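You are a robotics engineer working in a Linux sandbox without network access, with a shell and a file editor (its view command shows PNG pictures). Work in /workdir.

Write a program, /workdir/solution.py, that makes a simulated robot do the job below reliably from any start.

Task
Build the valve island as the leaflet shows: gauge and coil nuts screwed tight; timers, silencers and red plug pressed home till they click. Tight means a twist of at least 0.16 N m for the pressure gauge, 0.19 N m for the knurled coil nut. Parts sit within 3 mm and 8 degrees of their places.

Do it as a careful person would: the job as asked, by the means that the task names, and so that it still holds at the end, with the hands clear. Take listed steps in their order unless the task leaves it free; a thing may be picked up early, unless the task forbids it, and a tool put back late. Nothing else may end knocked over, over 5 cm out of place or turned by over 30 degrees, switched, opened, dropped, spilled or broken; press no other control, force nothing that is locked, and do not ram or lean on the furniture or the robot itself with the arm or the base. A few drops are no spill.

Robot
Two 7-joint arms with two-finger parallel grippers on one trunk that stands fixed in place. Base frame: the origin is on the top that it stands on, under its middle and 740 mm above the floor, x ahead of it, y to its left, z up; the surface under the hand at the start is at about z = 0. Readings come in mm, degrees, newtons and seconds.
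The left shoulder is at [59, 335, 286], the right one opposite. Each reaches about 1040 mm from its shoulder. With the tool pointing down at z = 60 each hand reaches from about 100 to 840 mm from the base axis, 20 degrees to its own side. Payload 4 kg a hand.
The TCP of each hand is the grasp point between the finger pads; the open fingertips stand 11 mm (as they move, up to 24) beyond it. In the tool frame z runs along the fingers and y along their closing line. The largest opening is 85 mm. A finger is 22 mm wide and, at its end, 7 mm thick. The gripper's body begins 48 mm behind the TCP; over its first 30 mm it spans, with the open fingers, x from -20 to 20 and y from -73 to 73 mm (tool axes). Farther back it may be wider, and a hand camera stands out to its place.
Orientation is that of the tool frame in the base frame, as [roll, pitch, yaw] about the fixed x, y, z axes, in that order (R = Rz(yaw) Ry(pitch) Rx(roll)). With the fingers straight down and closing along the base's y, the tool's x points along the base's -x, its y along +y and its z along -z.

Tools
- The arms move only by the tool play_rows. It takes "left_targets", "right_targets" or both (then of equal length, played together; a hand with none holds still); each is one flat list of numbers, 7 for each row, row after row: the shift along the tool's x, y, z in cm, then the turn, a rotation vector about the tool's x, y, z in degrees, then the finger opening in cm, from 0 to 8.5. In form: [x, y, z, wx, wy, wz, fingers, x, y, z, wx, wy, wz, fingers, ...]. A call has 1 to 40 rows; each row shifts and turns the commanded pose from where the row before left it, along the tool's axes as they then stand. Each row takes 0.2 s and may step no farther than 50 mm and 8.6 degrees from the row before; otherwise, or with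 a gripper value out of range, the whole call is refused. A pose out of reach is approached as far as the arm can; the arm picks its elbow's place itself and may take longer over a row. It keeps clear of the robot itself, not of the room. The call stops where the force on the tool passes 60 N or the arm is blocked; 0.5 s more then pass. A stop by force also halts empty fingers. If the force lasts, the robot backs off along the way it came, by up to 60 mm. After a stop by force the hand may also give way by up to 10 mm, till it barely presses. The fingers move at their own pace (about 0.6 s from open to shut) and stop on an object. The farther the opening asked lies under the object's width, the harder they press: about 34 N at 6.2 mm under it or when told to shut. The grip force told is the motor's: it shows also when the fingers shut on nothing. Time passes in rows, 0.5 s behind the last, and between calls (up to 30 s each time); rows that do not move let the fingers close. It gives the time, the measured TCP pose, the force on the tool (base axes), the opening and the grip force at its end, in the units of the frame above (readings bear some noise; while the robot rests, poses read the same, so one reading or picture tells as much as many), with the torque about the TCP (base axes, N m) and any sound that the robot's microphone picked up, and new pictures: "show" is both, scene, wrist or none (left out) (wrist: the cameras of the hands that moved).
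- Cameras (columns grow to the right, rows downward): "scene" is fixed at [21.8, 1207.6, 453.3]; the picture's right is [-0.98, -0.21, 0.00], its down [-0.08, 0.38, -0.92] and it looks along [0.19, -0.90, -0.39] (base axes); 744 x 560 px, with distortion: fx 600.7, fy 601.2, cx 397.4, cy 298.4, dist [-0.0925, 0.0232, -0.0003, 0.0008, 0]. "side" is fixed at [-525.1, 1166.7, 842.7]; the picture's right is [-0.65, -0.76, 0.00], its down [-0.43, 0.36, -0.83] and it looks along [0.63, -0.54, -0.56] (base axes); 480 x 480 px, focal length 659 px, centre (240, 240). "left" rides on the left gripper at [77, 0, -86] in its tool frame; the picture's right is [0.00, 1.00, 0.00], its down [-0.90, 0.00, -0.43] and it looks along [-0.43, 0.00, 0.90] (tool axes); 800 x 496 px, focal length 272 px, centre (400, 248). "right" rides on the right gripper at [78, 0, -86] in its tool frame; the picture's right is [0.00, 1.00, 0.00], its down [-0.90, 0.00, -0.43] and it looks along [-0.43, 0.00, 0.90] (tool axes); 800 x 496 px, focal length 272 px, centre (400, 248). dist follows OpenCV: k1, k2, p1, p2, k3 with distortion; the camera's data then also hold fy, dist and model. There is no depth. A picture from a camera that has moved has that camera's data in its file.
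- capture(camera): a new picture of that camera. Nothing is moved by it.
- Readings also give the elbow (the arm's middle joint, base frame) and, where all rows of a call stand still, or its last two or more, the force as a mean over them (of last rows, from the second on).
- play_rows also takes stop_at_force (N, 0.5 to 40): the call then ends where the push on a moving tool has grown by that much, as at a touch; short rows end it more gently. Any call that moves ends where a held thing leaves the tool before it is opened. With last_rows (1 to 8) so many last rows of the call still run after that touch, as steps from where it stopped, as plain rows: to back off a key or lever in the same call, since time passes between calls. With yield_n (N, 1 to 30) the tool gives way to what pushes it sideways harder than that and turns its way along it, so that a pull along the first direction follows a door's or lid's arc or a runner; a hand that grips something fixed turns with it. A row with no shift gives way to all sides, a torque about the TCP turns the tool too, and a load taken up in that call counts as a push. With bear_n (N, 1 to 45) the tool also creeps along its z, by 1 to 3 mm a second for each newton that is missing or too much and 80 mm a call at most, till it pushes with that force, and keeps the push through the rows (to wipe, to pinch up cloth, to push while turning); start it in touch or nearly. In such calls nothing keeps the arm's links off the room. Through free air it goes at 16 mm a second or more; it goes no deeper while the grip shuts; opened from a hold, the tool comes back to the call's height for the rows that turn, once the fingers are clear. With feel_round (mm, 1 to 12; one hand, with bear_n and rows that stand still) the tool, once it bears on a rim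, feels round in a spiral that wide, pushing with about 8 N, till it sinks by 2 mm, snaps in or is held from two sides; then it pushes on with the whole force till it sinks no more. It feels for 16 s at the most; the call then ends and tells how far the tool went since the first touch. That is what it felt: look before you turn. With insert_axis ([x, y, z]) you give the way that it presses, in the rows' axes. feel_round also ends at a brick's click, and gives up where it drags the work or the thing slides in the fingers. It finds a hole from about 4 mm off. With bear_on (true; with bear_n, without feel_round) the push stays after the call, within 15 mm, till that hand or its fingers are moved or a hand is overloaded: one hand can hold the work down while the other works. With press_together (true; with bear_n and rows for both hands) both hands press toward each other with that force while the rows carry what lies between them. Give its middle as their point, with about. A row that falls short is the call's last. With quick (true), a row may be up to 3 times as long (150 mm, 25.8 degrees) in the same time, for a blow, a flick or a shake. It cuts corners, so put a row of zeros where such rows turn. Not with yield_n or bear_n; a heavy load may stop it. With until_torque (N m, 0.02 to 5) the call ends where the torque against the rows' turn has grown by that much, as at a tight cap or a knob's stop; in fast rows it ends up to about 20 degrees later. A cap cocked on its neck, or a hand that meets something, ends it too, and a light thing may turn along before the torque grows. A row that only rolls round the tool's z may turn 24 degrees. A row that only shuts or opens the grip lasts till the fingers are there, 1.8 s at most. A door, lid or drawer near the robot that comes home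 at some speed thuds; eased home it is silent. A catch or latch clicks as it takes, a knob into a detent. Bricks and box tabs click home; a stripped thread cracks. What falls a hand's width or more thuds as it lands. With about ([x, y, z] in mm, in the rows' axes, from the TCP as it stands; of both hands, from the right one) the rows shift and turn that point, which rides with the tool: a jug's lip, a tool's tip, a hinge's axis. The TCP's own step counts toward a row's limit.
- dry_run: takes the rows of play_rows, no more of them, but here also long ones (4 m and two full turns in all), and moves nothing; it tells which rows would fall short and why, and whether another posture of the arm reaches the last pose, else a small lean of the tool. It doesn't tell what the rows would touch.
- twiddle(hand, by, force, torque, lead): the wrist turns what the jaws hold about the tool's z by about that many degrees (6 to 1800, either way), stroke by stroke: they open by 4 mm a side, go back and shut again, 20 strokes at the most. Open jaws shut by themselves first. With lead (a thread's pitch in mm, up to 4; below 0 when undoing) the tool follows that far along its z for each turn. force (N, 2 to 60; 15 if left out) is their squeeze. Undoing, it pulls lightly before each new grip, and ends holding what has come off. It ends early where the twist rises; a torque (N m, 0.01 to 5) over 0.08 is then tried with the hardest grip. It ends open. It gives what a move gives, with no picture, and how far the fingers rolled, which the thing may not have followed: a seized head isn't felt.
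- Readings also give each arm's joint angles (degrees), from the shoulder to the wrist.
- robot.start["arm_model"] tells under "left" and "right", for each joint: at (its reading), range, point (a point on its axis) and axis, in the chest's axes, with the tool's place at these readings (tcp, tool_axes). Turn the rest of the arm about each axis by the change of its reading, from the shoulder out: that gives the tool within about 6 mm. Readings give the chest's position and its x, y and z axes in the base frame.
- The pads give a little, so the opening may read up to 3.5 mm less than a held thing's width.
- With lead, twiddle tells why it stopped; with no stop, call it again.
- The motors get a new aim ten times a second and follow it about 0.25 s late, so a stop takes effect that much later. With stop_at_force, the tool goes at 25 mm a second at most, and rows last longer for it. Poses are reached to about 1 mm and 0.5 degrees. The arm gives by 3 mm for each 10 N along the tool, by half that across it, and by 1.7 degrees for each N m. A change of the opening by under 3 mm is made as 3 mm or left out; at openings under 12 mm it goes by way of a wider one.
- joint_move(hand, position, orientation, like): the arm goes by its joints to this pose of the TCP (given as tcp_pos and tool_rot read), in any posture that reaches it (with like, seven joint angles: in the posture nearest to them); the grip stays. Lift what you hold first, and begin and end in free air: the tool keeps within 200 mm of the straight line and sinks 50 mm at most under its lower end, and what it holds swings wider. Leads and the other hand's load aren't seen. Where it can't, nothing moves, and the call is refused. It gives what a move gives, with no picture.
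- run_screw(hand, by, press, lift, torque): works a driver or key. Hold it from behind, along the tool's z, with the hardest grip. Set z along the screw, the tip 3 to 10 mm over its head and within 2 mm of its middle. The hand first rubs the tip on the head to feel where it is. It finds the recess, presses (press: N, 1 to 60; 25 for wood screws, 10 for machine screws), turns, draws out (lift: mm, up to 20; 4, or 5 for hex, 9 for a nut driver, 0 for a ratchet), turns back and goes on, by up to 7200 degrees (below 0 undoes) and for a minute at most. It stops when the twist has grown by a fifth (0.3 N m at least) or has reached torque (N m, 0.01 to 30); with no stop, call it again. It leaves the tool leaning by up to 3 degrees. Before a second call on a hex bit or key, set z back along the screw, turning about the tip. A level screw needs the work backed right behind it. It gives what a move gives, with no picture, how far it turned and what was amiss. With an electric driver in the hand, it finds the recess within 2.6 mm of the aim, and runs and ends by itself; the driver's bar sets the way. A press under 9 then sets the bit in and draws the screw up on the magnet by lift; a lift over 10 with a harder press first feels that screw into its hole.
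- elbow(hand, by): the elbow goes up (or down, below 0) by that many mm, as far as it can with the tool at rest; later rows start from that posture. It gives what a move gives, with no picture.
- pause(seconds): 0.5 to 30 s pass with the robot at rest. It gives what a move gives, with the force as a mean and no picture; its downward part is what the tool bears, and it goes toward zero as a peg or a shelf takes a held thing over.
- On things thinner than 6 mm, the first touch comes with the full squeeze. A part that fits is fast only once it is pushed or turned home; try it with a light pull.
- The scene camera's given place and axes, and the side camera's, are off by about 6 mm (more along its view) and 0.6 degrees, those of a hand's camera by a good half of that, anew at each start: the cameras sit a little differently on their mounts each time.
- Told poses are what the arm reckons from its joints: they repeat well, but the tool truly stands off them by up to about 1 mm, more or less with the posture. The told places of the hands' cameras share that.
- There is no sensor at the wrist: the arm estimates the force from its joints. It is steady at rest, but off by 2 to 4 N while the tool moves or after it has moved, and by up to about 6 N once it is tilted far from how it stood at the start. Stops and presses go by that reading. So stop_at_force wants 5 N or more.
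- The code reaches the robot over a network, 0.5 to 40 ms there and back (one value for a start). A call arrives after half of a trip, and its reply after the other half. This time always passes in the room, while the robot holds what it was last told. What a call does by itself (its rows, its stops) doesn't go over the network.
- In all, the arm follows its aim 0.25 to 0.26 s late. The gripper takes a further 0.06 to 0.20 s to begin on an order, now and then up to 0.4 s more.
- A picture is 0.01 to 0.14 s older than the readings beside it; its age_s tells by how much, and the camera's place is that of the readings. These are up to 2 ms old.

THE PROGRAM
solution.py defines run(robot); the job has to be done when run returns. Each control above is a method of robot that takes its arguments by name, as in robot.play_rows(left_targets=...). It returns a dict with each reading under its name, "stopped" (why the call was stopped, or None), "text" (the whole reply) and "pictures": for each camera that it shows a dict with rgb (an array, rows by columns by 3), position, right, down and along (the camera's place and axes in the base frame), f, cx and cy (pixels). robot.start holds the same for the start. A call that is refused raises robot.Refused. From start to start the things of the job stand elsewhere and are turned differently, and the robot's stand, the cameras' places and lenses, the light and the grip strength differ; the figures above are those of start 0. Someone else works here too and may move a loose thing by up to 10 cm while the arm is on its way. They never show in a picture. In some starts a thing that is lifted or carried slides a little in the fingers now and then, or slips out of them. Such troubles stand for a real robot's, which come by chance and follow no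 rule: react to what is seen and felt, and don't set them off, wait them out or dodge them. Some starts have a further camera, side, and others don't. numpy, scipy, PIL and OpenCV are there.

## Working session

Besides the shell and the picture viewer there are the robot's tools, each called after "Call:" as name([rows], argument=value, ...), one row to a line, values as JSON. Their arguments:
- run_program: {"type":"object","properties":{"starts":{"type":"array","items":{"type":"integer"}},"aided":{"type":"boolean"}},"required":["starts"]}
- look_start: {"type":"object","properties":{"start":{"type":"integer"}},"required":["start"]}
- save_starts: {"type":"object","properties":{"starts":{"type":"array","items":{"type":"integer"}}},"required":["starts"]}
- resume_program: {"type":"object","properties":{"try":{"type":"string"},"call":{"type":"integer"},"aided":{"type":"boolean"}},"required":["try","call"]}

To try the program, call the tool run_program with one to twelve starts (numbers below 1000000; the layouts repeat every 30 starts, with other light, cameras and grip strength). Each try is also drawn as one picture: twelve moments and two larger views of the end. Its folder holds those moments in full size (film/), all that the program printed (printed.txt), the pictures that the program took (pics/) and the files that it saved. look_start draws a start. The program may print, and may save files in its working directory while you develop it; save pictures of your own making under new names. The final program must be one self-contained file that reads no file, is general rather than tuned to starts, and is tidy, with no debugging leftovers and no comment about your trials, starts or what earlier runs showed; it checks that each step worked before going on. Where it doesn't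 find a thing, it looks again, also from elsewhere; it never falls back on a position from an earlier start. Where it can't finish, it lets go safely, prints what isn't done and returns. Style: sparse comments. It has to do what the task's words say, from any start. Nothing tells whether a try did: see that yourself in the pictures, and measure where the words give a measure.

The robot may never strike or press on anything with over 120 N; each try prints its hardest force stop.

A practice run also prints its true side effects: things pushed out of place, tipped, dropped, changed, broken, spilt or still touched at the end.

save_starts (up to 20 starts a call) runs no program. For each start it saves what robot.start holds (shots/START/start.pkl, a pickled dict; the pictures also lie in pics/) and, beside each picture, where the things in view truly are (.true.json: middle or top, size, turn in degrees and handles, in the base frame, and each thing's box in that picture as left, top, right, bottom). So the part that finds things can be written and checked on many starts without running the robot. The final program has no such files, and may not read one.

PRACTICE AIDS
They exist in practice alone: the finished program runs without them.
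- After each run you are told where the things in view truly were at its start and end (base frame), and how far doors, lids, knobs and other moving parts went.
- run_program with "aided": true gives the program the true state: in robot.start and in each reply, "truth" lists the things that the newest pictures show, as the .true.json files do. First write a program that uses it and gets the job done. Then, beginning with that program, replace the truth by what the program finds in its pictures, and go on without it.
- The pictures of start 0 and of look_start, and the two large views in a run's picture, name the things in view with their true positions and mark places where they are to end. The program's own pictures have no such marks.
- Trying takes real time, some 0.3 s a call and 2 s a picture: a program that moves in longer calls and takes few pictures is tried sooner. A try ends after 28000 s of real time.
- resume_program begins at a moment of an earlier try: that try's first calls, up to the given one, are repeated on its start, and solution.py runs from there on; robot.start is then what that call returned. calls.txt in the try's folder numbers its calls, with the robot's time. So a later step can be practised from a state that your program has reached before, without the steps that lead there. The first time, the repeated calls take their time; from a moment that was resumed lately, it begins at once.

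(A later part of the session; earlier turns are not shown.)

```bash
cd /workdir && grep -v '^   ' runs/012_start24/log.txt | head -50 | cut -c1-260; echo; grep -n 'gauge' runs/012_start24/log.txt | head -30 | cut -c1-220
```

```text
manifold 3 0.67
manifold 5 0.10
view 1 <[234.3, 576.4, 228.7] z[0.22, -0.13, -0.97] x[-0.84, 0.49, -0.26]>
view 2 <[305.3, 486.5, 210.7] z[-0.17, 0.3, -0.94] x[-0.47, 0.81, 0.34]>
view 3 <[276.9, 588.7, 228.3] z[-0.13, -0.23, -0.97] x[0.48, 0.84, -0.26]>
view 4 <[288.9, 546.2, 228.5] z[-0.22, 0.13, -0.97] x[0.84, -0.48, -0.26]>
view 5 <[218.5, 637.4, 211.3] z[0.17, -0.29, -0.94] x[0.47, -0.82, 0.34]>
view 6 <[246.3, 534.2, 228.6] z[0.13, 0.23, -0.96] x[-0.48, -0.84, -0.26]>
calibrated <[259.8, 565.0, 0.4] z[-0.0, -0.0, 1.0] x[1.0, -0.01, 0.0]> -0.33 [0.29,0.19,-5.94] [0.04,0.21,0.2] 0.67 [160.35,156.66,152.42]
view 7 <[-19.2, 566.9, 113.9] z[0.34, 0.0, -0.94] x[0.94, 0.0, 0.34]>
view 8 <[418.4, 363.7, 138.4] z[-0.01, 0.26, -0.97] x[0.0, -0.97, -0.26]>
view 9 <[240.3, 755.6, 138.9] z[0.0, -0.26, -0.97] x[0.0, 0.97, -0.26]>
found coil [354.89,581.24,18.27] <[370.7, 582.2, 0.1] z[0.01, 0.0, 1.0] x[1.0, 0.06, -0.01]> 0.58
found coil [401.45,496.91,18.39] <[399.5, 512.7, 0.4] z[-0.0, 0.0, 1.0] x[-0.13, 0.99, -0.0]> 0.54
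found coil [314.59,424.07,17.68] <[328.8, 416.8, -0.3] z[-0.0, -0.0, 1.0] x[0.89, -0.46, -0.0]> 0.53
found coil nut [335.47,486.49,7.4] <[335.5, 486.5, 0.4] z[0.0, 0.0, 1.0] x[1.0, 0.0, -0.0]> 0.61
found coil nut [132.33,545.31,6.98] <[132.3, 545.3, -0.0] z[-0.0, 0.0, 1.0] x[1.0, 0.0, 0.0]> 0.59
found coil nut [167.98,390.88,7.04] <[168.0, 390.9, 0.0] z[0.0, -0.0, 1.0] x[1.0, -0.0, -0.0]> 0.46
found timer [172.88,695.24,15.07] <[172.9, 695.2, -0.1] z[-0.0, 0.0, 1.0] x[1.0, 0.03, 0.0]> 0.55
found timer [252.21,360.05,15.22] <[252.2, 360.0, 0.1] z[0.0, 0.01, 1.0] x[0.36, 0.93, -0.01]> 0.51
found timer [451.49,347.41,14.76] <[451.5, 347.5, -0.4] z[-0.0, -0.01, 1.0] x[0.74, 0.67, 0.0]> 0.48
found silencer [449.06,689.85,8.13] <[435.3, 669.1, 8.3] z[0.55, 0.83, -0.01] x[0.0, 0.0, 1.0]> 0.55
found silencer [123.79,640.17,8.71] <[136.4, 661.6, 8.8] z[-0.51, -0.86, -0.0] x[-0.0, -0.0, 1.0]> 0.54
found red plug [107.08,492.14,6.82] <[107.6, 508.0, 6.8] z[-0.04, -1.0, 0.0] x[0.0, 0.0, 1.0]> 0.56
view 10 <[22.2, 565.4, 210.2] z[0.26, -0.0, -0.96] x[-0.96, 0.0, -0.26]>
view 11 <[22.3, 565.4, 210.2] z[0.26, -0.0, -0.96] x[-0.96, 0.0, -0.26]>
view 12 <[238.2, 328.5, 210.6] z[-0.0, 0.26, -0.97] x[0.0, -0.97, -0.26]>
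view 13 <[400.9, 394.7, 133.7] z[0.0, -0.0, -1.0] x[0.5, -0.87, 0.0]>
view 14 <[419.5, 720.4, 133.6] z[0.0, -0.0, -1.0] x[-0.0, 1.0, -0.0]>
view 15 <[22.4, 564.8, 210.2] z[0.26, 0.0, -0.97] x[-0.97, -0.0, -0.26]>
view 16 <[418.6, 719.2, 134.4] z[0.0, -0.0, -1.0] x[0.0, 1.0, -0.0]>
view 17 <[418.7, 365.3, 138.1] z[-0.26, -0.0, -0.97] x[0.97, -0.0, -0.26]>
view 18 <[238.8, 364.7, 138.4] z[-0.13, 0.23, -0.97] x[0.48, -0.84, -0.26]>
== checkpoint 37 fitted 0 cpu 27
!! Trying again: no pressure gauge is to be seen.
view 19 <[237.8, 566.0, 138.7] z[0.13, -0.22, -0.97] x[-0.48, 0.84, -0.26]>
view 20 <[58.1, 565.8, 139.1] z[0.23, -0.12, -0.97] x[-0.84, 0.48, -0.26]>
view 21 <[60.2, 757.9, 139.2] z[0.13, -0.23, -0.97] x[-0.48, 0.84, -0.26]>
view 22 <[240.3, 756.1, 139.2] z[-0.0, -0.26, -0.97] x[0.0, 0.97, -0.26]>
view 23 <[22.7, 565.9, 210.7] z[0.26, 0.0, -0.97] x[-0.97, 0.0, -0.26]>
view 24 <[417.9, 363.9, 138.2] z[-0.26, 0.01, -0.97] x[0.97, -0.0, -0.26]>
view 25 <[418.5, 362.8, 138.5] z[-0.13, 0.23, -0.97] x[0.48, -0.84, -0.26]>
view 26 <[237.5, 328.6, 209.8] z[0.0, 0.26, -0.97] x[-0.0, -0.97, -0.26]>
view 27 <[22.1, 565.6, 209.8] z[0.26, 0.0, -0.96] x[-0.96, 0.0, -0.26]>
view 28 <[22.2, 565.6, 210.2] z[0.26, 0.0, -0.97] x[-0.97, 0.0, -0.26]>
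view 29 <[419.7, 718.5, 133.7] z[-0.0, -0.0, -1.0] x[-0.0, 1.0, -0.0]>
view 30 <[419.7, 719.5, 134.3] z[0.0, -0.0, -1.0] x[0.0, 1.0, -0.0]>
== checkpoint 61 fitted 0 cpu 42
!! Trying again: no pressure gauge is to be seen.
view 31 <[419.5, 564.8, 138.5] z[-0.26, 0.0, -0.97] x[0.97, -0.0, -0.26]>

23:     places pressure gauge [0.48,0.46,0.42,0.16,0.15]
24:      judged pressure gauge <[403.9, 508.1, 36.9] z[0.0, -0.0, -1.0] x[-1.0, 0.0, -0.0]> 0.12 0.46
25:      judged pressure gauge <[370.3, 500.4, 20.5] z[0.99, 0.14, 0.0] x[-0.0, -0.0, 1.0]> 0.13 0.54
26:      judged pressure gauge <[375.9, 512.8, 20.5] z[0.97, -0.26, -0.0] x[0.0, -0.0, 1.0]> 0.11 0.50
27:      judged pressure gauge <[379.7, 488.5, 20.5] z[0.75, 0.66, -0.0] x[0.0, 0.0, 1.0]> 0.09 0.48
28:      judged pressure gauge <[373.0, 504.5, 24.7] z[0.97, 0.12, -0.22] x[0.22, 0.03, 0.98]> 0.10 0.54
29:      judged pressure gauge <[372.2, 504.0, 19.2] z[0.97, 0.13, 0.22] x[-0.22, -0.03, 0.98]> 0.10 0.51
30:     found pressure gauge [388.36,502.98,20.54] <[370.3, 500.4, 20.5] z[0.99, 0.14, 0.0] x[-0.0, -0.0, 1.0]> 0.11 4
31:      judged pressure gauge <[367.6, 581.9, 37.0] z[0.0, 0.0, -1.0] x[-1.0, 0.0, -0.0]> 0.09 0.49
32:      judged pressure gauge <[366.3, 551.0, 20.4] z[0.01, 1.0, -0.0] x[0.0, 0.0, 1.0]> 0.11 0.52
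33:      judged pressure gauge <[352.9, 558.1, 20.5] z[0.47, 0.88, -0.0] x[0.0, 0.0, 1.0]> 0.09 0.51
34:      judged pressure gauge <[356.8, 608.1, 20.5] z[0.39, -0.92, 0.0] x[-0.0, 0.0, 1.0]> 0.09 0.48
35:      judged pressure gauge <[367.9, 556.1, 30.7] z[-0.04, 0.93, -0.37] x[0.01, 0.37, 0.93]> 0.16 0.56
36:      judged pressure gauge <[366.3, 554.0, 15.6] z[0.02, 0.99, 0.15] x[-0.0, -0.15, 0.99]> 0.11 0.50
37:     found pressure gauge [367.28,573.05,23.94] <[367.9, 556.1, 30.7] z[-0.04, 0.93, -0.37] x[0.01, 0.37, 0.93]> 0.12 4
38:      judged pressure gauge <[327.7, 418.7, 37.0] z[-0.0, 0.0, -1.0] x[-1.0, -0.0, 0.0]> 0.11 0.51
39:      judged pressure gauge <[315.4, 393.2, 20.6] z[0.46, 0.89, 0.0] x[-0.0, -0.0, 1.0]> 0.07 0.55
40:      judged pressure gauge <[326.5, 391.8, 20.4] z[0.01, 1.0, 0.0] x[-0.0, -0.0, 1.0]> 0.09 0.49
41:      judged pressure gauge <[335.7, 438.9, 20.3] z[-0.46, -0.89, -0.0] x[-0.0, -0.0, 1.0]> 0.13 0.50
42:      judged pressure gauge <[339.7, 439.8, 31.8] z[-0.46, -0.8, -0.39] x[-0.18, -0.35, 0.92]> 0.13 0.59
43:      judged pressure gauge <[340.5, 437.4, 22.2] z[-0.5, -0.87, -0.03] x[-0.01, -0.03, 1.0]> 0.13 0.52
44:     found pressure gauge [331.33,425.19,24.62] <[339.7, 439.8, 31.8] z[-0.46, -0.8, -0.39] x[-0.18, -0.35, 0.92]> 0.10 4
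45:      judged pressure gauge <[243.4, 698.8, 4.3] z[-0.12, 0.74, 0.66] x[0.11, -0.65, 0.75]> 0.10 0.10
46:      judged pressure gauge <[236.2, 719.1, 4.3] z[0.25, -0.71, 0.66] x[-0.22, 0.62, 0.75]> 0.10 0.03
47:      judged pressure gauge <[237.3, 699.2, 4.3] z[0.12, 0.74, 0.66] x[-0.1, -0.65, 0.75]> 0.10 0.04
48:      judged pressure gauge <[252.4, 696.8, 4.3] z[-0.56, 0.5, 0.66] x[0.49, -0.44, 0.75]> 0.08 0.02
49:      judged pressure gauge <[240.0, 706.1, 8.2] z[-0.07, 0.56, 0.83] x[0.13, -0.82, 0.56]> 0.08 0.09
50:      judged pressure gauge <[243.8, 695.1, 14.4] z[-0.17, 0.85, 0.5] x[0.08, -0.49, 0.87]> 0.10 0.07
51:     found pressure gauge [241.19,712.33,16.26] <[243.4, 698.8, 4.3] z[-0.12, 0.74, 0.66] x[0.11, -0.65, 0.75]> 0.05 4
223:     places pressure gauge [0.22,0.16]
```

```bash
cd /workdir && grep -v '^   ' runs/012_start22/log.txt | head -150 | cut -c1-220
```

```text
manifold 3 0.13
manifold 7 0.76
view 1 <[245.9, 183.5, 230.6] z[0.13, 0.23, -0.97] x[-0.48, -0.84, -0.26]>
view 2 <[233.6, 225.8, 230.1] z[0.23, -0.13, -0.97] x[-0.84, 0.48, -0.26]>
view 3 <[260.6, 123.3, 211.7] z[0.0, 0.34, -0.94] x[-0.0, 0.94, 0.34]>
view 4 <[261.1, 206.3, 157.7] z[0.0, -0.26, -0.97] x[-0.0, 0.97, -0.26]>
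view 5 <[288.4, 227.0, 229.2] z[-0.22, -0.13, -0.97] x[0.84, 0.48, -0.26]>
view 6 <[257.3, 213.6, 159.4] z[-0.22, 0.13, -0.97] x[0.83, -0.49, -0.26]>
calibrated <[258.6, 214.9, -0.8] z[-0.0, 0.0, 1.0] x[1.0, -0.01, 0.0]> -0.38 [2.73,-0.8,-0.13] [0.38,0.1,0.37] 0.66 [175.3,173.58,157.17]
view 7 <[239.5, 48.3, 140.6] z[-0.0, 0.01, -1.0] x[-0.0, -1.0, -0.01]>
view 8 <[235.6, 324.3, 119.1] z[0.0, 0.34, -0.94] x[-0.0, 0.94, 0.34]>
view 9 <[58.1, 211.1, 144.0] z[0.13, 0.23, -0.97] x[-0.48, -0.84, -0.26]>
found pressure gauge [146.92,139.71,17.78] <[146.9, 139.8, -0.5] z[0.0, -0.0, 1.0] x[1.0, 0.01, -0.0]> 0.36
found coil [440.87,199.26,17.25] <[425.0, 197.6, -0.8] z[-0.0, -0.0, 1.0] x[-0.99, -0.1, -0.0]> 0.64
found coil [357.37,169.97,17.13] <[363.8, 184.7, -0.9] z[-0.0, 0.0, 1.0] x[0.4, 0.92, 0.0]> 0.62
found coil [435.53,325.38,15.8] <[449.1, 333.7, -2.3] z[0.01, -0.01, 1.0] x[0.86, 0.51, -0.01]> 0.44
found coil nut [316.58,48.72,6.04] <[316.6, 48.7, -1.0] z[0.0, -0.0, 1.0] x[1.0, 0.0, -0.0]> 0.52
found coil nut [391.31,-24.73,6.66] <[391.3, -24.7, -0.3] z[0.0, -0.0, 1.0] x[1.0, -0.0, -0.0]> 0.49
found coil nut [306.62,-2.4,6.26] <[306.6, -2.4, -0.7] z[-0.0, -0.0, 1.0] x[1.0, 0.0, 0.0]> 0.48
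found timer [443.46,15.83,13.95] <[443.5, 15.8, -1.2] z[-0.0, 0.0, 1.0] x[-0.3, 0.95, -0.0]> 0.59
found timer [123.38,-59.14,13.91] <[123.3, -59.0, -1.2] z[0.01, -0.01, 1.0] x[0.9, 0.43, -0.0]> 0.57
found timer [237.92,11.89,14.55] <[237.9, 11.9, -0.6] z[0.0, 0.0, 1.0] x[-0.05, 1.0, -0.0]> 0.53
found silencer [377.92,441.4,6.53] <[400.0, 452.8, 6.5] z[-0.89, -0.46, 0.0] x[0.0, 0.0, 1.0]> 0.49
found silencer [441.54,105.68,5.4] <[438.2, 81.1, 6.8] z[0.13, 0.99, -0.06] x[0.01, 0.05, 1.0]> 0.40
found red plug [269.36,435.99,5.82] <[256.0, 444.5, 5.8] z[0.84, -0.54, -0.0] x[0.0, -0.0, 1.0]> 0.46
== checkpoint 19 fitted 0 cpu 18
pick right pressure gauge [146.92,139.71,17.78] cost 6.18 <[146.9, 139.7, 40.5] z[-0.0, 0.0, -1.0] x[-0.96, -0.27, -0.0]> [79.0,42.0,100.0,0.0,38.0,-116.0] 40 10
view 10 <[146.8, 140.0, 95.4] z[0.0, 0.01, -1.0] x[-0.96, -0.27, -0.0]>
confirm pressure gauge [1.43,-0.75,-0.38] 0.21 0.42
put True <[215.4, 195.2, 25.7] z[-0.0, 0.0, 1.0] x[1.0, -0.01, 0.0]> cost 5.88 <[215.1, 195.1, 67.0] z[0.0, -0.0, -1.0] x[-0.97, -0.25, -0.0]> [74.0,46.0,83.0,-0.0,51.0,-121.0]
view 11 <[215.0, 195.6, 86.0] z[0.0, 0.0, -1.0] x[-0.97, -0.25, -0.0]>
in hand [-0.22,0.1,0.14] [0.45,0.4,-0.0] 0.26 [-0.75,0.1,1.79] [0.32,1.07,-0.03] 0.25
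local base [0.59,-0.88,-0.32] 0.61
enter [0.0,0.0,0.0] [0.71,0.87,-4.84] sunk 4.84
let go at 1.76 False
stroke 300.00 False 334.63 [0.21, -0.09, -0.08] [102.9, 57.4, 57.2, 84.8, -50.7, 65.8, -112.2]
stroke 300.00 False 34.63 [0.08, -0.32, -0.05] [72.7, 46.2, -1.1, 83.5, 1.2, 50.1, -149.8]
stroke 195.00 True -160.37 [0.14, 0.12, -0.39] [54.3, 51.8, -35.0, 82.4, 32.7, 56.0, -71.5]
stroke 7.50 True -167.87 [0.1, 0.02, -0.48] [41.5, 68.8, -72.4, 82.1, 66.3, 76.6, 106.0]
view 12 <[215.7, 194.1, 122.6] z[0.01, 0.0, -1.0] x[-0.72, -0.7, -0.01]>
local base [0.5,-0.12,-0.13] 0.57
height pressure gauge [-0.16,0.99,-0.36] 0.39 0.45
== checkpoint 59 fitted 1 cpu 19
== checkpoint 59 fitted 1 cpu 19
pick right coil [440.87,199.26,17.25] cost 6.90 <[430.9, 198.2, 31.7] z[0.0, 0.0, -1.0] x[-0.99, -0.1, -0.0]> [55.0,61.0,57.0,-0.0,62.0,-131.0] 30 10
view 13 <[431.1, 200.0, 87.0] z[0.0, -0.0, -1.0] x[-0.99, -0.11, -0.0]>
confirm coil [0.1,1.05,-0.21] 0.36 0.58
put True <[300.2, 158.6, 31.2] z[-0.0, 0.0, 1.0] x[1.0, -0.01, 0.0]> cost 5.40 <[293.8, 158.7, 64.7] z[0.0, -0.0, -1.0] x[1.0, -0.01, 0.0]> [64.0,46.0,84.0,-0.0,50.0,65.0]
view 14 <[292.6, 159.9, 121.7] z[0.0, -0.0, -1.0] x[1.0, 0.01, 0.0]>
in hand [-0.5,0.13,-0.39] [-0.06,-0.05,0.07] 0.50 [-1.12,0.22,-1.29] [0.09,2.32,0.28] 0.36
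local base [0.11,0.19,-0.16] 0.59
enter [0.0,0.0,0.0] [0.66,0.12,-9.15] sunk 9.15
enter [1.4,0.0,0.0] [0.05,0.42,-44.97] sunk 44.97
let go at 0.33 False
view 15 <[293.7, 159.8, 119.1] z[-0.0, 0.0, -1.0] x[1.0, 0.01, -0.0]>
local base [0.39,0.34,-0.07] 0.57
height coil [-0.58,0.25,0.09] 0.41 0.54
== checkpoint 79 fitted 2 cpu 19
pick right coil [435.53,325.38,15.8] cost 7.28 <[441.1, 328.4, 29.8] z[0.21, 0.14, -0.97] x[0.83, 0.49, 0.25]> [63.0,70.0,39.0,-8.0,58.0,36.0] 30 10
view 16 <[439.7, 328.7, 84.2] z[0.2, 0.14, -0.97] x[0.84, 0.49, 0.25]>
confirm coil [-1.66,1.1,-0.1] 0.31 0.63
put True <[300.9, 270.6, 31.2] z[-0.0, 0.0, 1.0] x[1.0, -0.01, 0.0]> cost 13.76 <[290.9, 270.7, 62.6] z[0.26, -0.0, -0.97] x[0.97, -0.01, 0.26]> [76.0,56.0,64.0,-17.0,57.0,86.0]
view 17 <[289.3, 272.6, 121.3] z[0.26, 0.0, -0.97] x[0.97, -0.01, 0.26]>
in hand [1.26,0.22,-0.6] [-0.14,-0.2,0.45] 0.41 [-20.14,0.05,4.9] [0.02,-36.54,-0.05] 0.17
local base [-0.62,1.11,0.03] 0.58
enter [0.0,0.0,0.0] [-0.24,0.75,-9.7] sunk 9.70
enter [1.4,0.0,0.0] [-0.24,0.59,-9.7] sunk 9.70
enter [-1.4,0.0,0.0] [0.16,0.44,-9.7] sunk 9.70
enter [0.0,1.4,0.0] [0.16,0.55,-9.8] sunk 9.80
enter [-0.0,-1.4,0.0] [0.47,0.75,-9.6] sunk 9.60
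enter [2.6,0.0,0.0] [-0.79,0.25,-9.82] sunk 9.82
enter [-2.6,0.0,0.0] [1.26,0.44,-9.7] sunk 9.70
enter [1.3,2.25,0.0] [0.3,0.64,1.58] sunk -1.58
enter [-1.3,-2.25,0.0] [0.57,0.89,-9.8] sunk 9.80
enter [-1.3,2.25,0.0] [0.2,-0.01,1.18] sunk -1.18
enter [1.3,-2.25,0.0] [0.12,0.6,-44.78] sunk 44.78
let go at 0.52 False
view 18 <[287.6, 270.5, 116.7] z[0.26, 0.0, -0.97] x[0.97, -0.0, 0.26]>
local base [-0.55,0.61,-0.64] 0.56
height coil [-0.11,-1.54,-1.27] 0.56 0.61
== checkpoint 135 fitted 3 cpu 20
pick right coil [357.37,169.97,17.13] cost 20.07 <[361.3, 179.2, 31.7] z[0.0, -0.0, -1.0] x[0.4, 0.92, 0.0]> [59.0,54.0,73.0,-0.0,53.0,-7.0] 30 10
view 19 <[358.5, 179.5, 87.2] z[0.0, -0.0, -1.0] x[0.4, 0.92, -0.0]>
confirm coil [0.17,0.65,-0.2] 0.33 0.56
put True <[300.5, 214.6, 31.2] z[-0.0, 0.0, 1.0] x[1.0, -0.01, 0.0]> cost 9.33 <[294.2, 214.7, 64.7] z[0.0, -0.0, -1.0] x[1.0, -0.01, 0.0]> [67.0,52.0,72.0,-0.0,57.0,67.0]
view 20 <[290.6, 216.0, 123.5] z[0.0, -0.0, -1.0] x[1.0, -0.0, 0.0]>
in hand [0.42,0.28,0.12] [-0.07,-0.3,0.29] 0.53 [0.46,0.28,-1.58] [-0.05,2.52,0.3] 0.36
local base [-0.31,0.28,-0.25] 0.66
enter [0.0,0.0,0.0] [0.42,-0.03,-9.5] sunk 9.50
enter [1.4,0.0,0.0] [0.26,0.48,-9.61] sunk 9.61
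enter [-1.4,0.0,0.0] [-0.14,0.47,-9.81] sunk 9.81
enter [0.0,1.4,0.0] [0.56,0.87,-9.61] sunk 9.61
enter [-0.0,-1.4,0.0] [0.02,-0.03,-9.7] sunk 9.70
enter [2.6,0.0,0.0] [-0.84,-0.02,-10.41] sunk 10.41
enter [-2.6,0.0,0.0] [1.1,-0.03,-9.66] sunk 9.66
enter [1.3,2.25,0.0] [0.02,0.29,-9.69] sunk 9.69
enter [-1.3,-2.25,0.0] [-0.07,0.35,-9.29] sunk 9.29
enter [-1.3,2.25,0.0] [0.46,-0.67,-9.61] sunk 9.61
enter [1.3,-2.25,0.0] [0.27,0.14,-9.41] sunk 9.41
!! Trying again: the coil doesn't find its way in.
put False <[397.5, 216.1, -0.8] z[0.0, 0.0, 1.0] x[0.87, -0.5, 0.0]> cost 49.62 <[391.6, 219.7, 32.8] z[0.01, -0.0, -1.0] x[0.87, -0.5, 0.01]> [59.0,60.0,58.0,-0.0,61.0,89.0]
view 21 <[390.9, 222.4, 80.0] z[0.01, 0.01, -1.0] x[0.87, -0.49, 0.01]>
in hand [0.11,0.01,-0.15] [0.03,0.07,0.0] 0.50 [0.11,0.0,-0.15] [0.03,0.07,0.0] 0.51
== checkpoint 197 fitted 3 cpu 22
pick right coil [383.7,224.34,17.25] cost 9.73 <[392.4, 219.3, 31.8] z[0.0, 0.0, -1.0] x[0.87, -0.5, -0.0]> [59.0,60.0,59.0,0.0,61.0,89.0] 30 10
view 22 <[390.3, 220.9, 86.6] z[0.01, 0.0, -1.0] x[0.87, -0.49, 0.0]>
confirm coil [-1.06,0.8,-0.3] 0.18 0.59
put True <[300.5, 214.6, 31.2] z[-0.0, 0.0, 1.0] x[1.0, -0.01, 0.0]> cost 9.62 <[293.9, 214.7, 64.5] z[0.0, -0.0, -1.0] x[1.0, -0.01, 0.0]> [67.0,52.0,72.0,-0.0,57.0,67.0]
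view 23 <[291.6, 215.2, 121.9] z[-0.0, 0.0, -1.0] x[1.0, -0.01, -0.0]>
in hand [0.81,0.33,0.42] [-0.2,-0.18,0.34] 0.50 [1.47,0.24,-0.2] [-0.13,0.05,0.24] 0.51
local base [-0.3,0.16,-0.46] 0.59
enter [0.0,0.0,0.0] [-0.07,0.3,-9.62] sunk 9.62
enter [1.4,0.0,0.0] [-0.17,0.04,-10.32] sunk 10.32
enter [-1.4,0.0,0.0] [0.03,1.1,-9.62] sunk 9.62
enter [0.0,1.4,0.0] [0.53,0.0,-9.52] sunk 9.52
enter [-0.0,-1.4,0.0] [0.13,0.6,-9.62] sunk 9.62
enter [2.6,0.0,0.0] [0.43,0.64,-9.52] sunk 9.52
enter [-2.6,0.0,0.0] [-0.37,0.9,1.38] sunk -1.38
enter [1.3,2.25,0.0] [0.53,0.25,-9.52] sunk 9.52
enter [-1.3,-2.25,0.0] [0.23,-0.05,-9.72] sunk 9.72
enter [-1.3,2.25,0.0] [0.45,0.03,-9.59] sunk 9.59
enter [1.3,-2.25,0.0] [0.28,0.14,-9.33] sunk 9.33
!! Trying again: the coil doesn't find its way in.
put False <[397.5, 216.1, -0.8] z[0.0, 0.0, 1.0] x[0.87, -0.5, 0.0]> cost 49.62 <[391.0, 220.0, 32.9] z[0.0, 0.0, -1.0] x[0.87, -0.49, 0.0]> [59.0,60.0,59.0,-0.0,61.0,89.0]
view 24 <[390.5, 222.8, 80.7] z[0.01, 0.0, -1.0] x[0.87, -0.49, 0.0]>
in hand [0.57,-0.03,-0.56] [0.02,0.22,-0.05] 0.48 [0.69,-0.05,-0.73] [0.04,0.25,-0.07] 0.48
== checkpoint 259 fitted 3 cpu 23
pick right coil [384.42,224.24,17.21] cost 9.73 <[393.1, 219.3, 31.8] z[0.0, -0.0, -1.0] x[0.87, -0.5, 0.0]> [59.0,61.0,58.0,-0.0,61.0,89.0] 30 10
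view 25 <[391.3, 219.9, 85.8] z[0.0, 0.0, -1.0] x[0.87, -0.49, 0.0]>
confirm coil [-1.66,1.17,-0.33] 0.11 0.56
put True <[300.5, 214.6, 31.2] z[-0.0, 0.0, 1.0] x[1.0, -0.01, 0.0]> cost 9.62 <[294.6, 214.7, 63.9] z[0.0, -0.0, -1.0] x[1.0, -0.01, 0.0]> [67.0,52.0,72.0,-0.0,57.0,67.0]
view 26 <[293.2, 215.6, 121.1] z[0.0, -0.0, -1.0] x[1.0, -0.01, 0.0]>
in hand [1.17,0.3,0.66] [-0.07,-0.42,0.26] 0.50 [1.72,0.23,0.14] [0.0,-0.22,0.17] 0.52
local base [-0.14,0.53,-0.25] 0.65
enter [0.0,0.0,0.0] [0.54,-0.18,-9.83] sunk 9.83
enter [1.4,0.0,0.0] [-0.26,0.02,-45.33] sunk 45.33
let go at -0.03 False
view 27 <[293.2, 215.9, 118.3] z[0.01, 0.0, -1.0] x[1.0, -0.0, 0.01]>
local base [-0.07,0.6,-0.16] 0.62
height coil [-0.34,-0.06,-0.42] 0.43 0.55
== checkpoint 279 fitted 4 cpu 24
== checkpoint 279 fitted 4 cpu 24
pick right coil nut [391.31,-24.73,6.66] cost 22.50 <[386.3, -19.8, 29.1] z[0.18, -0.18, -0.97] x[0.68, -0.68, 0.26]> [54.0,43.0,105.0,-25.0,37.0,119.0] 25 10
view 28 <[386.5, -18.5, 82.7] z[0.18, -0.18, -0.97] x[0.68, -0.68, 0.25]>
confirm coil nut [1.75,0.57,-0.14] 90.15 0.63
pick right coil nut [393.06,-24.16,6.52] cost 22.14 <[386.8, -20.6, 28.9] z[0.23, -0.13, -0.96] x[0.83, -0.48, 0.26]> [54.0,42.0,109.0,-30.0,31.0,110.0] 25 10
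view 29 <[386.1, -19.5, 82.5] z[0.22, -0.13, -0.97] x[0.83, -0.49, 0.26]>
confirm coil nut [-0.2,-0.01,-0.12] 0.16 0.63
put True <[300.9, 270.6, 67.2] z[-0.0, 0.0, 1.0] x[1.0, -0.01, 0.0]> cost 21.46 <[307.0, 267.0, 96.5] z[-0.22, 0.13, -0.97] x[-0.83, 0.49, 0.26]> [60.0,56.0,56.0,16.0,68.0,-95.0]
view 30 <[308.3, 266.2, 117.7] z[-0.23, 0.13, -0.96] x[-0.83, 0.49, 0.26]>
```

```bash
cd /workdir && awk '/checkpoint 135/,/checkpoint 197/' runs/012_start22/log.txt | grep -v judged | cut -c1-200 | head -70
```

```text
== checkpoint 135 fitted 3 cpu 20
pick right coil [357.37,169.97,17.13] cost 20.07 <[361.3, 179.2, 31.7] z[0.0, -0.0, -1.0] x[0.4, 0.92, 0.0]> [59.0,54.0,73.0,-0.0,53.0,-7.0] 30 10
   . 136 t239 r n13 [360.2,179.8,87.0] e [-1.1,0.6,0.3] 0.2 F [1.2,-1.5,-0.1] Tz -0.14 w 39.50 q [40,58,-44,70,39,67,-18]
view 19 <[358.5, 179.5, 87.2] z[0.0, -0.0, -1.0] x[0.4, 0.92, -0.0]>
confirm coil [0.17,0.65,-0.2] 0.33 0.56
   . 138 t240 r n1 [360.3,180.6,75.0] e [-1.2,0.8,1.5] 0.3 F [1.1,-1.7,1.5] Tz -0.06 w 39.50 q [40,59,-43,70,40,66,-18]
   . 139 t242 r n6 [361.3,179.5,44.8] e [-1.5,0.5,0.9] 0.3 F [1.1,-0.3,-0.1] Tz -0.14 w 39.50 q [40,61,-42,72,41,63,-19]
   . 140 t243 r n2 [361.8,180.2,35.9] e [-1.2,0.9,0.3] 0.3 F [0.4,-1.8,-0.7] Tz -0.11 w 39.50 q [40,62,-41,72,41,62,-19]
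   . 141 t244 r n1 [361.9,179.4,32.7] e [-0.9,0.5,1.6] 0.3 F [0.4,-1.9,0.3] Tz -0.09 w 39.50 q [40,62,-42,72,42,62,-20]
   . 142 t245 r n1 [361.9,179.3,32.4] e [-0.9,0.4,1.3] 0.3 F [0.6,-2.1,0.2] Tz -0.07 w 30.00 q [40,62,-42,72,42,62,-20]
put True <[300.5, 214.6, 31.2] z[-0.0, 0.0, 1.0] x[1.0, -0.01, 0.0]> cost 9.33 <[294.2, 214.7, 64.7] z[0.0, -0.0, -1.0] x[1.0, -0.01, 0.0]> [67.0,52.0,72.0,-0.0,57.0,67.0]
   . 143 t248 r n15 [292.5,215.5,123.5] e [-1.7,0.8,1.5] 0.4 F [0.9,-1.1,-1.8] Tz -0.16 w 30.00 q [53,51,-30,67,25,68,-83]
view 20 <[290.6, 216.0, 123.5] z[0.0, -0.0, -1.0] x[1.0, -0.0, 0.0]>
   truth in hand [1.14,0.56,1.0] -90.00 0
in hand [0.42,0.28,0.12] [-0.07,-0.3,0.29] 0.53 [0.46,0.28,-1.58] [-0.05,2.52,0.3] 0.36
local base [-0.31,0.28,-0.25] 0.66
   . 145 t249 r n1 [292.5,215.4,122.7] e [-1.7,0.7,0.7] 0.2 F [1.3,-0.9,-2.1] Tz -0.17 w 30.00 q [53,51,-30,68,26,67,-84]
   . 146 t250 r n3 [293.3,215.4,115.5] e [-1.6,1.0,0.4] 0.1 F [0.6,-0.2,-1.1] Tz -0.05 w 30.00 q [53,52,-30,68,26,66,-84]
   . 147 t251 r n2 [293.4,215.1,112.8] e [-1.4,1.0,0.9] 0.1 F [0.9,-0.3,-0.8] Tz 0.00 w 30.00 q [53,52,-30,69,26,66,-84]
   . 148 t253 r n20 [293.6,215.1,100.3] e [-1.0,0.9,37.4] 0.2 F [-0.2,-1.5,0.6] Tz -0.10 w 30.00 q [53,53,-29,69,26,64,-84] stopped in row 8 (right hand): the force on the tool changed by as much as w
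enter [0.0,0.0,0.0] [0.42,-0.03,-9.5] sunk 9.50
   . 149 t254 r n1 [292.8,215.4,118.7] e [-0.4,0.3,-0.1] 0.1 F [0.6,-0.9,-1.5] Tz -0.21 w 30.00 q [53,51,-30,68,25,66,-83]
   . 150 t255 r n2 [295.0,214.4,115.6] e [-0.0,-0.4,-0.3] 0.1 F [1.0,-1.6,-1.1] Tz -0.19 w 30.00 q [53,52,-30,68,25,66,-83]
   . 151 t256 r n2 [294.7,215.4,112.5] e [0.0,-0.2,-0.1] 0.1 F [1.3,-1.7,-0.9] Tz -0.12 w 30.00 q [53,52,-29,68,25,66,-83]
   . 152 t258 r n20 [294.9,215.6,100.2] e [0.3,0.3,36.3] 0.1 F [0.3,-1.9,-0.2] Tz 0.00 w 30.00 q [53,53,-29,69,26,64,-83] stopped in row 8 (right hand): the force on the tool changed by as much as was
enter [1.4,0.0,0.0] [0.26,0.48,-9.61] sunk 9.61
   . 153 t259 r n1 [294.5,214.9,117.9] e [-0.1,-0.2,-0.9] 0.1 F [0.4,-1.1,-1.9] Tz -0.09 w 30.00 q [53,51,-29,68,25,66,-83]
   . 154 t260 r n2 [291.4,215.2,116.2] e [-0.6,-0.1,-0.5] 0.1 F [0.5,-0.9,-1.0] Tz -0.01 w 30.00 q [53,51,-29,68,25,66,-83]
   . 155 t261 r n2 [292.1,215.7,112.2] e [-0.3,0.4,-0.6] 0.0 F [1.2,-0.6,-0.5] Tz 0.04 w 30.00 q [53,52,-29,69,25,65,-83]
   . 156 t263 r n20 [291.7,215.6,100.0] e [-0.4,0.8,35.6] 0.0 F [0.5,-1.9,0.4] Tz -0.02 w 30.00 q [54,52,-28,70,25,64,-84] stopped in row 8 (right hand): the force on the tool changed by as much as wa
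enter [-1.4,0.0,0.0] [-0.14,0.47,-9.81] sunk 9.81
   . 157 t264 r n1 [292.3,214.9,118.3] e [0.5,-0.2,-0.5] 0.1 F [-0.8,-1.6,-2.1] Tz -0.19 w 30.00 q [53,51,-29,68,24,66,-83]
   . 158 t264 r n2 [293.3,216.2,116.3] e [0.5,-0.5,-0.0] 0.0 F [-0.7,-0.6,-1.7] Tz -0.12 w 30.00 q [54,51,-28,68,24,66,-83]
   . 159 t265 r n2 [293.3,216.5,112.0] e [0.6,-0.6,-0.3] 0.0 F [-0.8,-1.0,-1.5] Tz -0.14 w 30.00 q [54,52,-28,68,25,66,-83]
   . 160 t267 r n20 [293.8,217.4,100.2] e [1.1,0.3,36.1] 0.0 F [0.0,-1.2,-0.1] Tz -0.13 w 30.00 q [54,52,-28,69,25,64,-83] stopped in row 8 (right hand): the force on the tool changed by as much as wa
enter [0.0,1.4,0.0] [0.56,0.87,-9.61] sunk 9.61
   . 161 t268 r n1 [293.1,215.6,118.1] e [-0.1,-0.9,-0.7] 0.1 F [0.6,-0.6,-1.1] Tz -0.13 w 30.00 q [54,51,-28,68,24,66,-82]
   . 162 t270 r n1 [293.7,214.6,116.4] e [0.3,-0.0,-0.1] 0.0 F [0.9,-0.6,-1.2] Tz -0.18 w 30.00 q [54,51,-28,69,24,66,-82]
   . 163 t271 r n2 [293.0,213.4,113.0] e [0.1,-0.4,0.6] 0.0 F [0.9,-0.7,-0.7] Tz -0.10 w 30.00 q [54,51,-28,69,24,65,-83]
   . 164 t273 r n20 [293.2,213.7,100.1] e [0.1,-0.4,36.9] 0.1 F [0.1,-1.7,0.2] Tz -0.11 w 30.00 q [54,52,-27,70,24,63,-83] stopped in row 8 (right hand): the force on the tool changed by as much as wa
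enter [-0.0,-1.4,0.0] [0.02,-0.03,-9.7] sunk 9.70
   . 165 t274 r n1 [292.5,214.0,118.2] e [-0.7,0.3,-0.6] 0.1 F [-0.6,-0.9,-1.6] Tz -0.14 w 30.00 q [54,51,-28,69,24,66,-82]
   . 166 t275 r n2 [296.4,214.9,116.5] e [-0.1,-0.0,0.1] 0.1 F [-1.2,-1.5,-1.2] Tz -0.11 w 30.00 q [54,51,-28,68,24,66,-82]
   . 167 t276 r n2 [295.8,215.6,112.4] e [-0.1,0.5,0.2] 0.1 F [-1.2,-1.1,-1.0] Tz -0.01 w 30.00 q [54,52,-27,68,24,65,-82]
   . 168 t278 r n20 [295.0,215.1,99.4] e [-1.0,0.5,35.8] 0.1 F [-1.0,0.5,-0.7] Tz 0.03 w 30.00 q [54,52,-27,69,24,64,-82] stopped in row 8 (right hand): the force on the tool changed by as much as was
enter [2.6,0.0,0.0] [-0.84,-0.02,-10.41] sunk 10.41
   . 169 t279 r n1 [296.3,214.9,119.5] e [0.5,-0.2,0.7] 0.0 F [-0.2,-0.3,-1.4] Tz -0.21 w 30.00 q [54,51,-27,68,23,66,-82]
   . 170 t280 r n3 [291.0,216.0,116.6] e [0.8,0.6,1.5] 0.1 F [-0.3,-1.3,-1.2] Tz -0.21 w 30.00 q [54,51,-27,69,23,65,-82]
   . 171 t281 r n2 [290.6,215.0,111.5] e [0.8,0.5,0.7] 0.0 F [-0.4,-1.3,-0.8] Tz -0.19 w 30.00 q [54,51,-27,69,23,65,-82]
   . 172 t283 r n20 [291.5,215.1,100.1] e [1.7,0.5,37.0] 0.4 F [1.7,-2.1,0.3] Tz -0.08 w 30.00 q [54,52,-26,70,24,63,-83] stopped in row 8 (right hand): the force on the tool changed by as much as was
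enter [-2.6,0.0,0.0] [1.1,-0.03,-9.66] sunk 9.66
   . 173 t283 r n1 [289.4,214.9,118.4] e [-1.0,-0.2,-0.4] 0.5 F [1.5,-1.2,-1.5] Tz -0.20 w 30.00 q [55,51,-26,68,23,66,-82]
   . 174 t284 r n3 [295.0,217.7,116.4] e [-0.5,-0.1,0.2] 0.4 F [0.8,-0.8,-0.7] Tz -0.11 w 30.00 q [55,51,-26,67,23,66,-82]
   . 175 t285 r n2 [294.1,216.9,111.7] e [-0.9,-0.8,-0.3] 0.5 F [0.7,-0.7,-1.1] Tz -0.07 w 30.00 q [55,52,-26,68,23,66,-82]
   . 176 t287 r n20 [294.5,217.9,100.1] e [-0.9,-0.5,36.0] 0.5 F [0.2,-2.3,0.0] Tz -0.12 w 30.00 q [55,52,-26,68,23,64,-82] stopped in row 8 (right hand): the force on the tool changed by as much as w
enter [1.3,2.25,0.0] [0.02,0.29,-9.69] sunk 9.69
   . 177 t288 r n1 [293.9,216.7,118.2] e [-0.6,-0.9,-0.6] 0.1 F [0.9,-1.1,-2.6] Tz -0.12 w 30.00 q [55,51,-26,67,22,66,-81]
   . 178 t289 r n2 [292.7,213.7,116.9] e [0.2,-0.3,0.5] 0.1 F [-0.1,-1.2,-1.1] Tz -0.04 w 30.00 q [55,51,-26,68,22,66,-82]
   . 179 t290 r n2 [291.8,213.2,112.0] e [0.1,-0.2,0.2] 0.0 F [0.4,-0.5,-1.1] Tz 0.04 w 30.00 q [55,51,-26,69,22,65,-82]
   . 180 t292 r n20 [291.8,213.4,100.5] e [0.0,0.1,36.9] 0.1 F [-0.2,-1.3,0.9] Tz 0.04 w 30.00 q [55,52,-25,70,23,63,-82] stopped in row 8 (right hand): the force on the tool changed by as much as was
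enter [-1.3,-2.25,0.0] [-0.07,0.35,-9.29] sunk 9.29
   . 181 t293 r n1 [290.8,212.3,118.2] e [-1.1,-0.8,-0.6] 0.1 F [0.6,-1.2,-2.6] Tz -0.31 w 30.00 q [55,50,-26,69,22,66,-82]
   . 182 t294 r n2 [293.3,218.3,116.2] e [0.3,-0.1,-0.2] 0.1 F [0.3,-0.9,-2.7] Tz -0.21 w 30.00 q [55,51,-25,67,22,66,-81]
   . 183 t294 r n2 [291.5,217.3,111.8] e [-0.1,-0.4,-0.7] 0.1 F [0.6,-1.7,-1.9] Tz -0.12 w 30.00 q [55,51,-25,68,22,65,-82]
   . 184 t296 r n20 [292.4,216.9,100.2] e [0.4,-1.1,35.7] 0.1 F [1.3,-1.9,-0.5] Tz -0.09 w 30.00 q [55,52,-25,69,22,64,-82] stopped in row 8 (right hand): the force on the tool changed by as much as w
enter [-1.3,2.25,0.0] [0.46,-0.67,-9.61] sunk 9.61
   . 185 t297 r n1 [290.6,217.8,118.3] e [-1.3,0.2,-0.5] 0.1 F [-0.1,-1.0,-1.4] Tz -0.20 w 30.00 q [55,51,-25,68,22,66,-81]
   . 186 t298 r n3 [294.9,212.7,116.8] e [-1.0,-0.1,0.5] 0.1 F [0.1,-1.5,-1.6] Tz -0.12 w 30.00 q [55,50,-25,69,22,65,-81]
   . 187 t299 r n2 [295.1,213.3,111.8] e [-0.5,0.2,-0.0] 0.1 F [-0.3,-1.5,-1.0] Tz -0.18 w 30.00 q [55,51,-25,69,22,65,-81]
   . 188 t301 r n20 [294.8,213.2,100.4] e [-0.2,0.4,36.6] 0.0 F [0.3,-2.6,-0.5] Tz -0.14 w 30.00 q [55,52,-24,70,22,63,-81] stopped in row 8 (right hand): the force on the tool changed by as much as w
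```

```bash
cd /workdir && awk '/checkpoint 279/,0' runs/012_start22/log.txt | grep -v judged | grep -v '^   \. ' | cut -c1-220 | sed -n 8,60p
```

```text
confirm coil nut [-0.2,-0.01,-0.12] 0.16 0.63
put True <[300.9, 270.6, 67.2] z[-0.0, 0.0, 1.0] x[1.0, -0.01, 0.0]> cost 21.46 <[307.0, 267.0, 96.5] z[-0.22, 0.13, -0.97] x[-0.83, 0.49, 0.26]> [60.0,56.0,56.0,16.0,68.0,-95.0]
view 30 <[308.3, 266.2, 117.7] z[-0.23, 0.13, -0.96] x[-0.83, 0.49, 0.26]>
   truth in hand [-0.17,0.06,1.31] 9.00 0
in hand [-0.51,-0.09,-0.35] [-0.02,0.05,-0.01] 0.19 [4.09,0.34,-1.38] [0.03,3.63,0.01] 0.60
local base [-0.18,-0.02,0.43] 0.67
enter [0.0,0.0,0.0] [-0.71,1.22,-0.24] sunk 0.24
enter [1.4,0.0,0.0] [0.76,0.53,-0.26] sunk 0.26
enter [-1.4,0.0,0.0] [0.79,-0.16,3.38] sunk -3.38
enter [0.0,1.4,0.0] [-0.45,0.11,3.03] sunk -3.03
enter [-0.0,-1.4,0.0] [-0.83,-0.13,-0.16] sunk 0.16
enter [2.6,0.0,0.0] [1.52,0.02,1.1] sunk -1.10
enter [-2.6,0.0,0.0] [-0.09,0.45,3.14] sunk -3.14
enter [1.3,2.25,0.0] [-0.29,-1.18,2.94] sunk -2.94
enter [-1.3,-2.25,0.0] [0.49,0.25,3.14] sunk -3.14
enter [-1.3,2.25,0.0] [0.27,0.14,3.24] sunk -3.24
enter [1.3,-2.25,0.0] [-0.38,-1.17,0.13] sunk -0.13
!! Trying again: the coil nut doesn't find its way in.
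put True <[300.9, 270.6, 67.2] z[-0.0, 0.0, 1.0] x[1.0, -0.01, 0.0]> cost 1026.73 <[308.5, 265.8, 94.7] z[-0.17, 0.1, -0.98] x[-0.85, 0.5, 0.2]> [62.0,56.0,56.0,12.0,67.0,-92.0]
view 31 <[234.6, 134.6, 120.8] z[0.0, 0.35, -0.94] x[-0.0, 0.94, 0.35]>
   truth in hand [-0.56,-0.99,-1.35] -47.00 9
view 32 <[235.7, 325.7, 121.1] z[0.0, 0.34, -0.94] x[-0.0, 0.94, 0.34]>
   truth in hand [0.76,-1.66,-1.47] -47.00 8
view 33 <[240.7, 11.5, 145.4] z[0.0, 0.26, -0.97] x[0.0, -0.97, -0.26]>
   truth in hand [1.01,1.94,-0.13] 136.00 27
     places coil nut [0.89,0.88,0.88,0.87,0.87,0.86,0.86,0.86]
     found coil nut [502.14,162.9,6.32] <[502.1, 162.9, -0.7] z[0.0, 0.0, 1.0] x[1.0, 0.0, -0.0]> 0.11 3
     found coil nut [509.66,185.84,12.15] <[503.4, 183.2, 10.4] z[0.89, 0.37, 0.25] x[-0.22, -0.11, 0.97]> 0.12 3
     found coil nut [507.66,292.5,11.27] <[514.5, 294.2, 11.3] z[-0.97, -0.24, 0.0] x[0.0, 0.0, 1.0]> 0.13 3
     found coil nut [498.3,236.94,6.69] <[500.7, 236.9, 13.3] z[-0.35, -0.0, -0.94] x[-0.94, 0.0, 0.35]> 0.14 3
view 34 <[79.5, -17.1, 215.7] z[-0.13, 0.23, -0.97] x[0.49, -0.83, -0.26]>
   truth in hand [-0.25,2.15,-0.43] 167.00 27
view 35 <[337.9, 218.3, 121.3] z[0.35, 0.0, -0.94] x[0.94, 0.0, 0.35]>
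   truth in hand [-1.06,0.36,-0.93] -137.00 9
view 36 <[18.8, 212.5, 216.7] z[0.27, 0.0, -0.96] x[-0.96, -0.0, -0.27]>
   truth in hand [2.58,-0.12,-0.14] 47.00 27
     places coil nut [0.85,0.73,0.68,0.65,0.64,0.63,0.61,0.61]
     found coil nut [254.71,437.46,6.74] <[257.9, 438.8, 12.8] z[-0.45, -0.2, -0.87] x[-0.89, -0.0, 0.46]> 0.12 4
     found coil nut [263.0,412.88,11.06] <[263.1, 419.9, 11.1] z[-0.01, -1.0, 0.0] x[0.0, 0.0, 1.0]> 0.19 2
     found coil nut [363.1,416.52,6.16] <[363.1, 416.5, 13.2] z[0.0, -0.0, -1.0] x[-1.0, 0.0, -0.0]> 0.17 2
     found coil nut [347.26,413.89,9.54] <[347.9, 407.6, 6.5] z[-0.09, 0.9, 0.43] x[0.06, -0.43, 0.9]> 0.19 2
view 37 <[18.4, 212.5, 216.8] z[0.27, 0.01, -0.96] x[-0.96, -0.0, -0.27]>
   truth in hand [3.02,-0.22,-0.34] 46.00 27
view 38 <[195.4, 338.2, 121.7] z[0.17, 0.3, -0.94] x[0.47, 0.81, 0.34]>
   truth in hand [-0.72,-1.44,-1.31] -77.00 9
view 39 <[421.2, 18.5, 145.9] z[-0.26, 0.0, -0.97] x[0.97, 0.0, -0.26]>
   truth in hand [-1.42,0.51,-0.33] -134.00 26
     places coil nut [0.87,0.82,0.78,0.64,0.63,0.63,0.63,0.62]
     found coil nut [256.93,437.36,6.92] <[257.0, 438.2, 13.9] z[-0.01, -0.13, -0.99] x[-1.0, 0.0, 0.01]> 0.10 4
     found coil nut [260.98,412.91,11.08] <[260.7, 419.9, 11.1] z[0.04, -1.0, -0.0] x[-0.0, -0.0, 1.0]> 0.21 3
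     found coil nut [362.93,416.71,6.14] <[362.9, 416.7, 13.1] z[-0.0, 0.0, -1.0] x[-1.0, 0.0, 0.0]> 0.16 3
     found coil nut [349.69,412.47,11.13] <[349.9, 419.5, 11.1] z[-0.02, -1.0, 0.0] x[-0.0, 0.0, 1.0]> 0.20 3
view 40 <[240.1, 221.6, 145.4] z[-0.22, -0.13, -0.97] x[0.84, 0.48, -0.25]>
```

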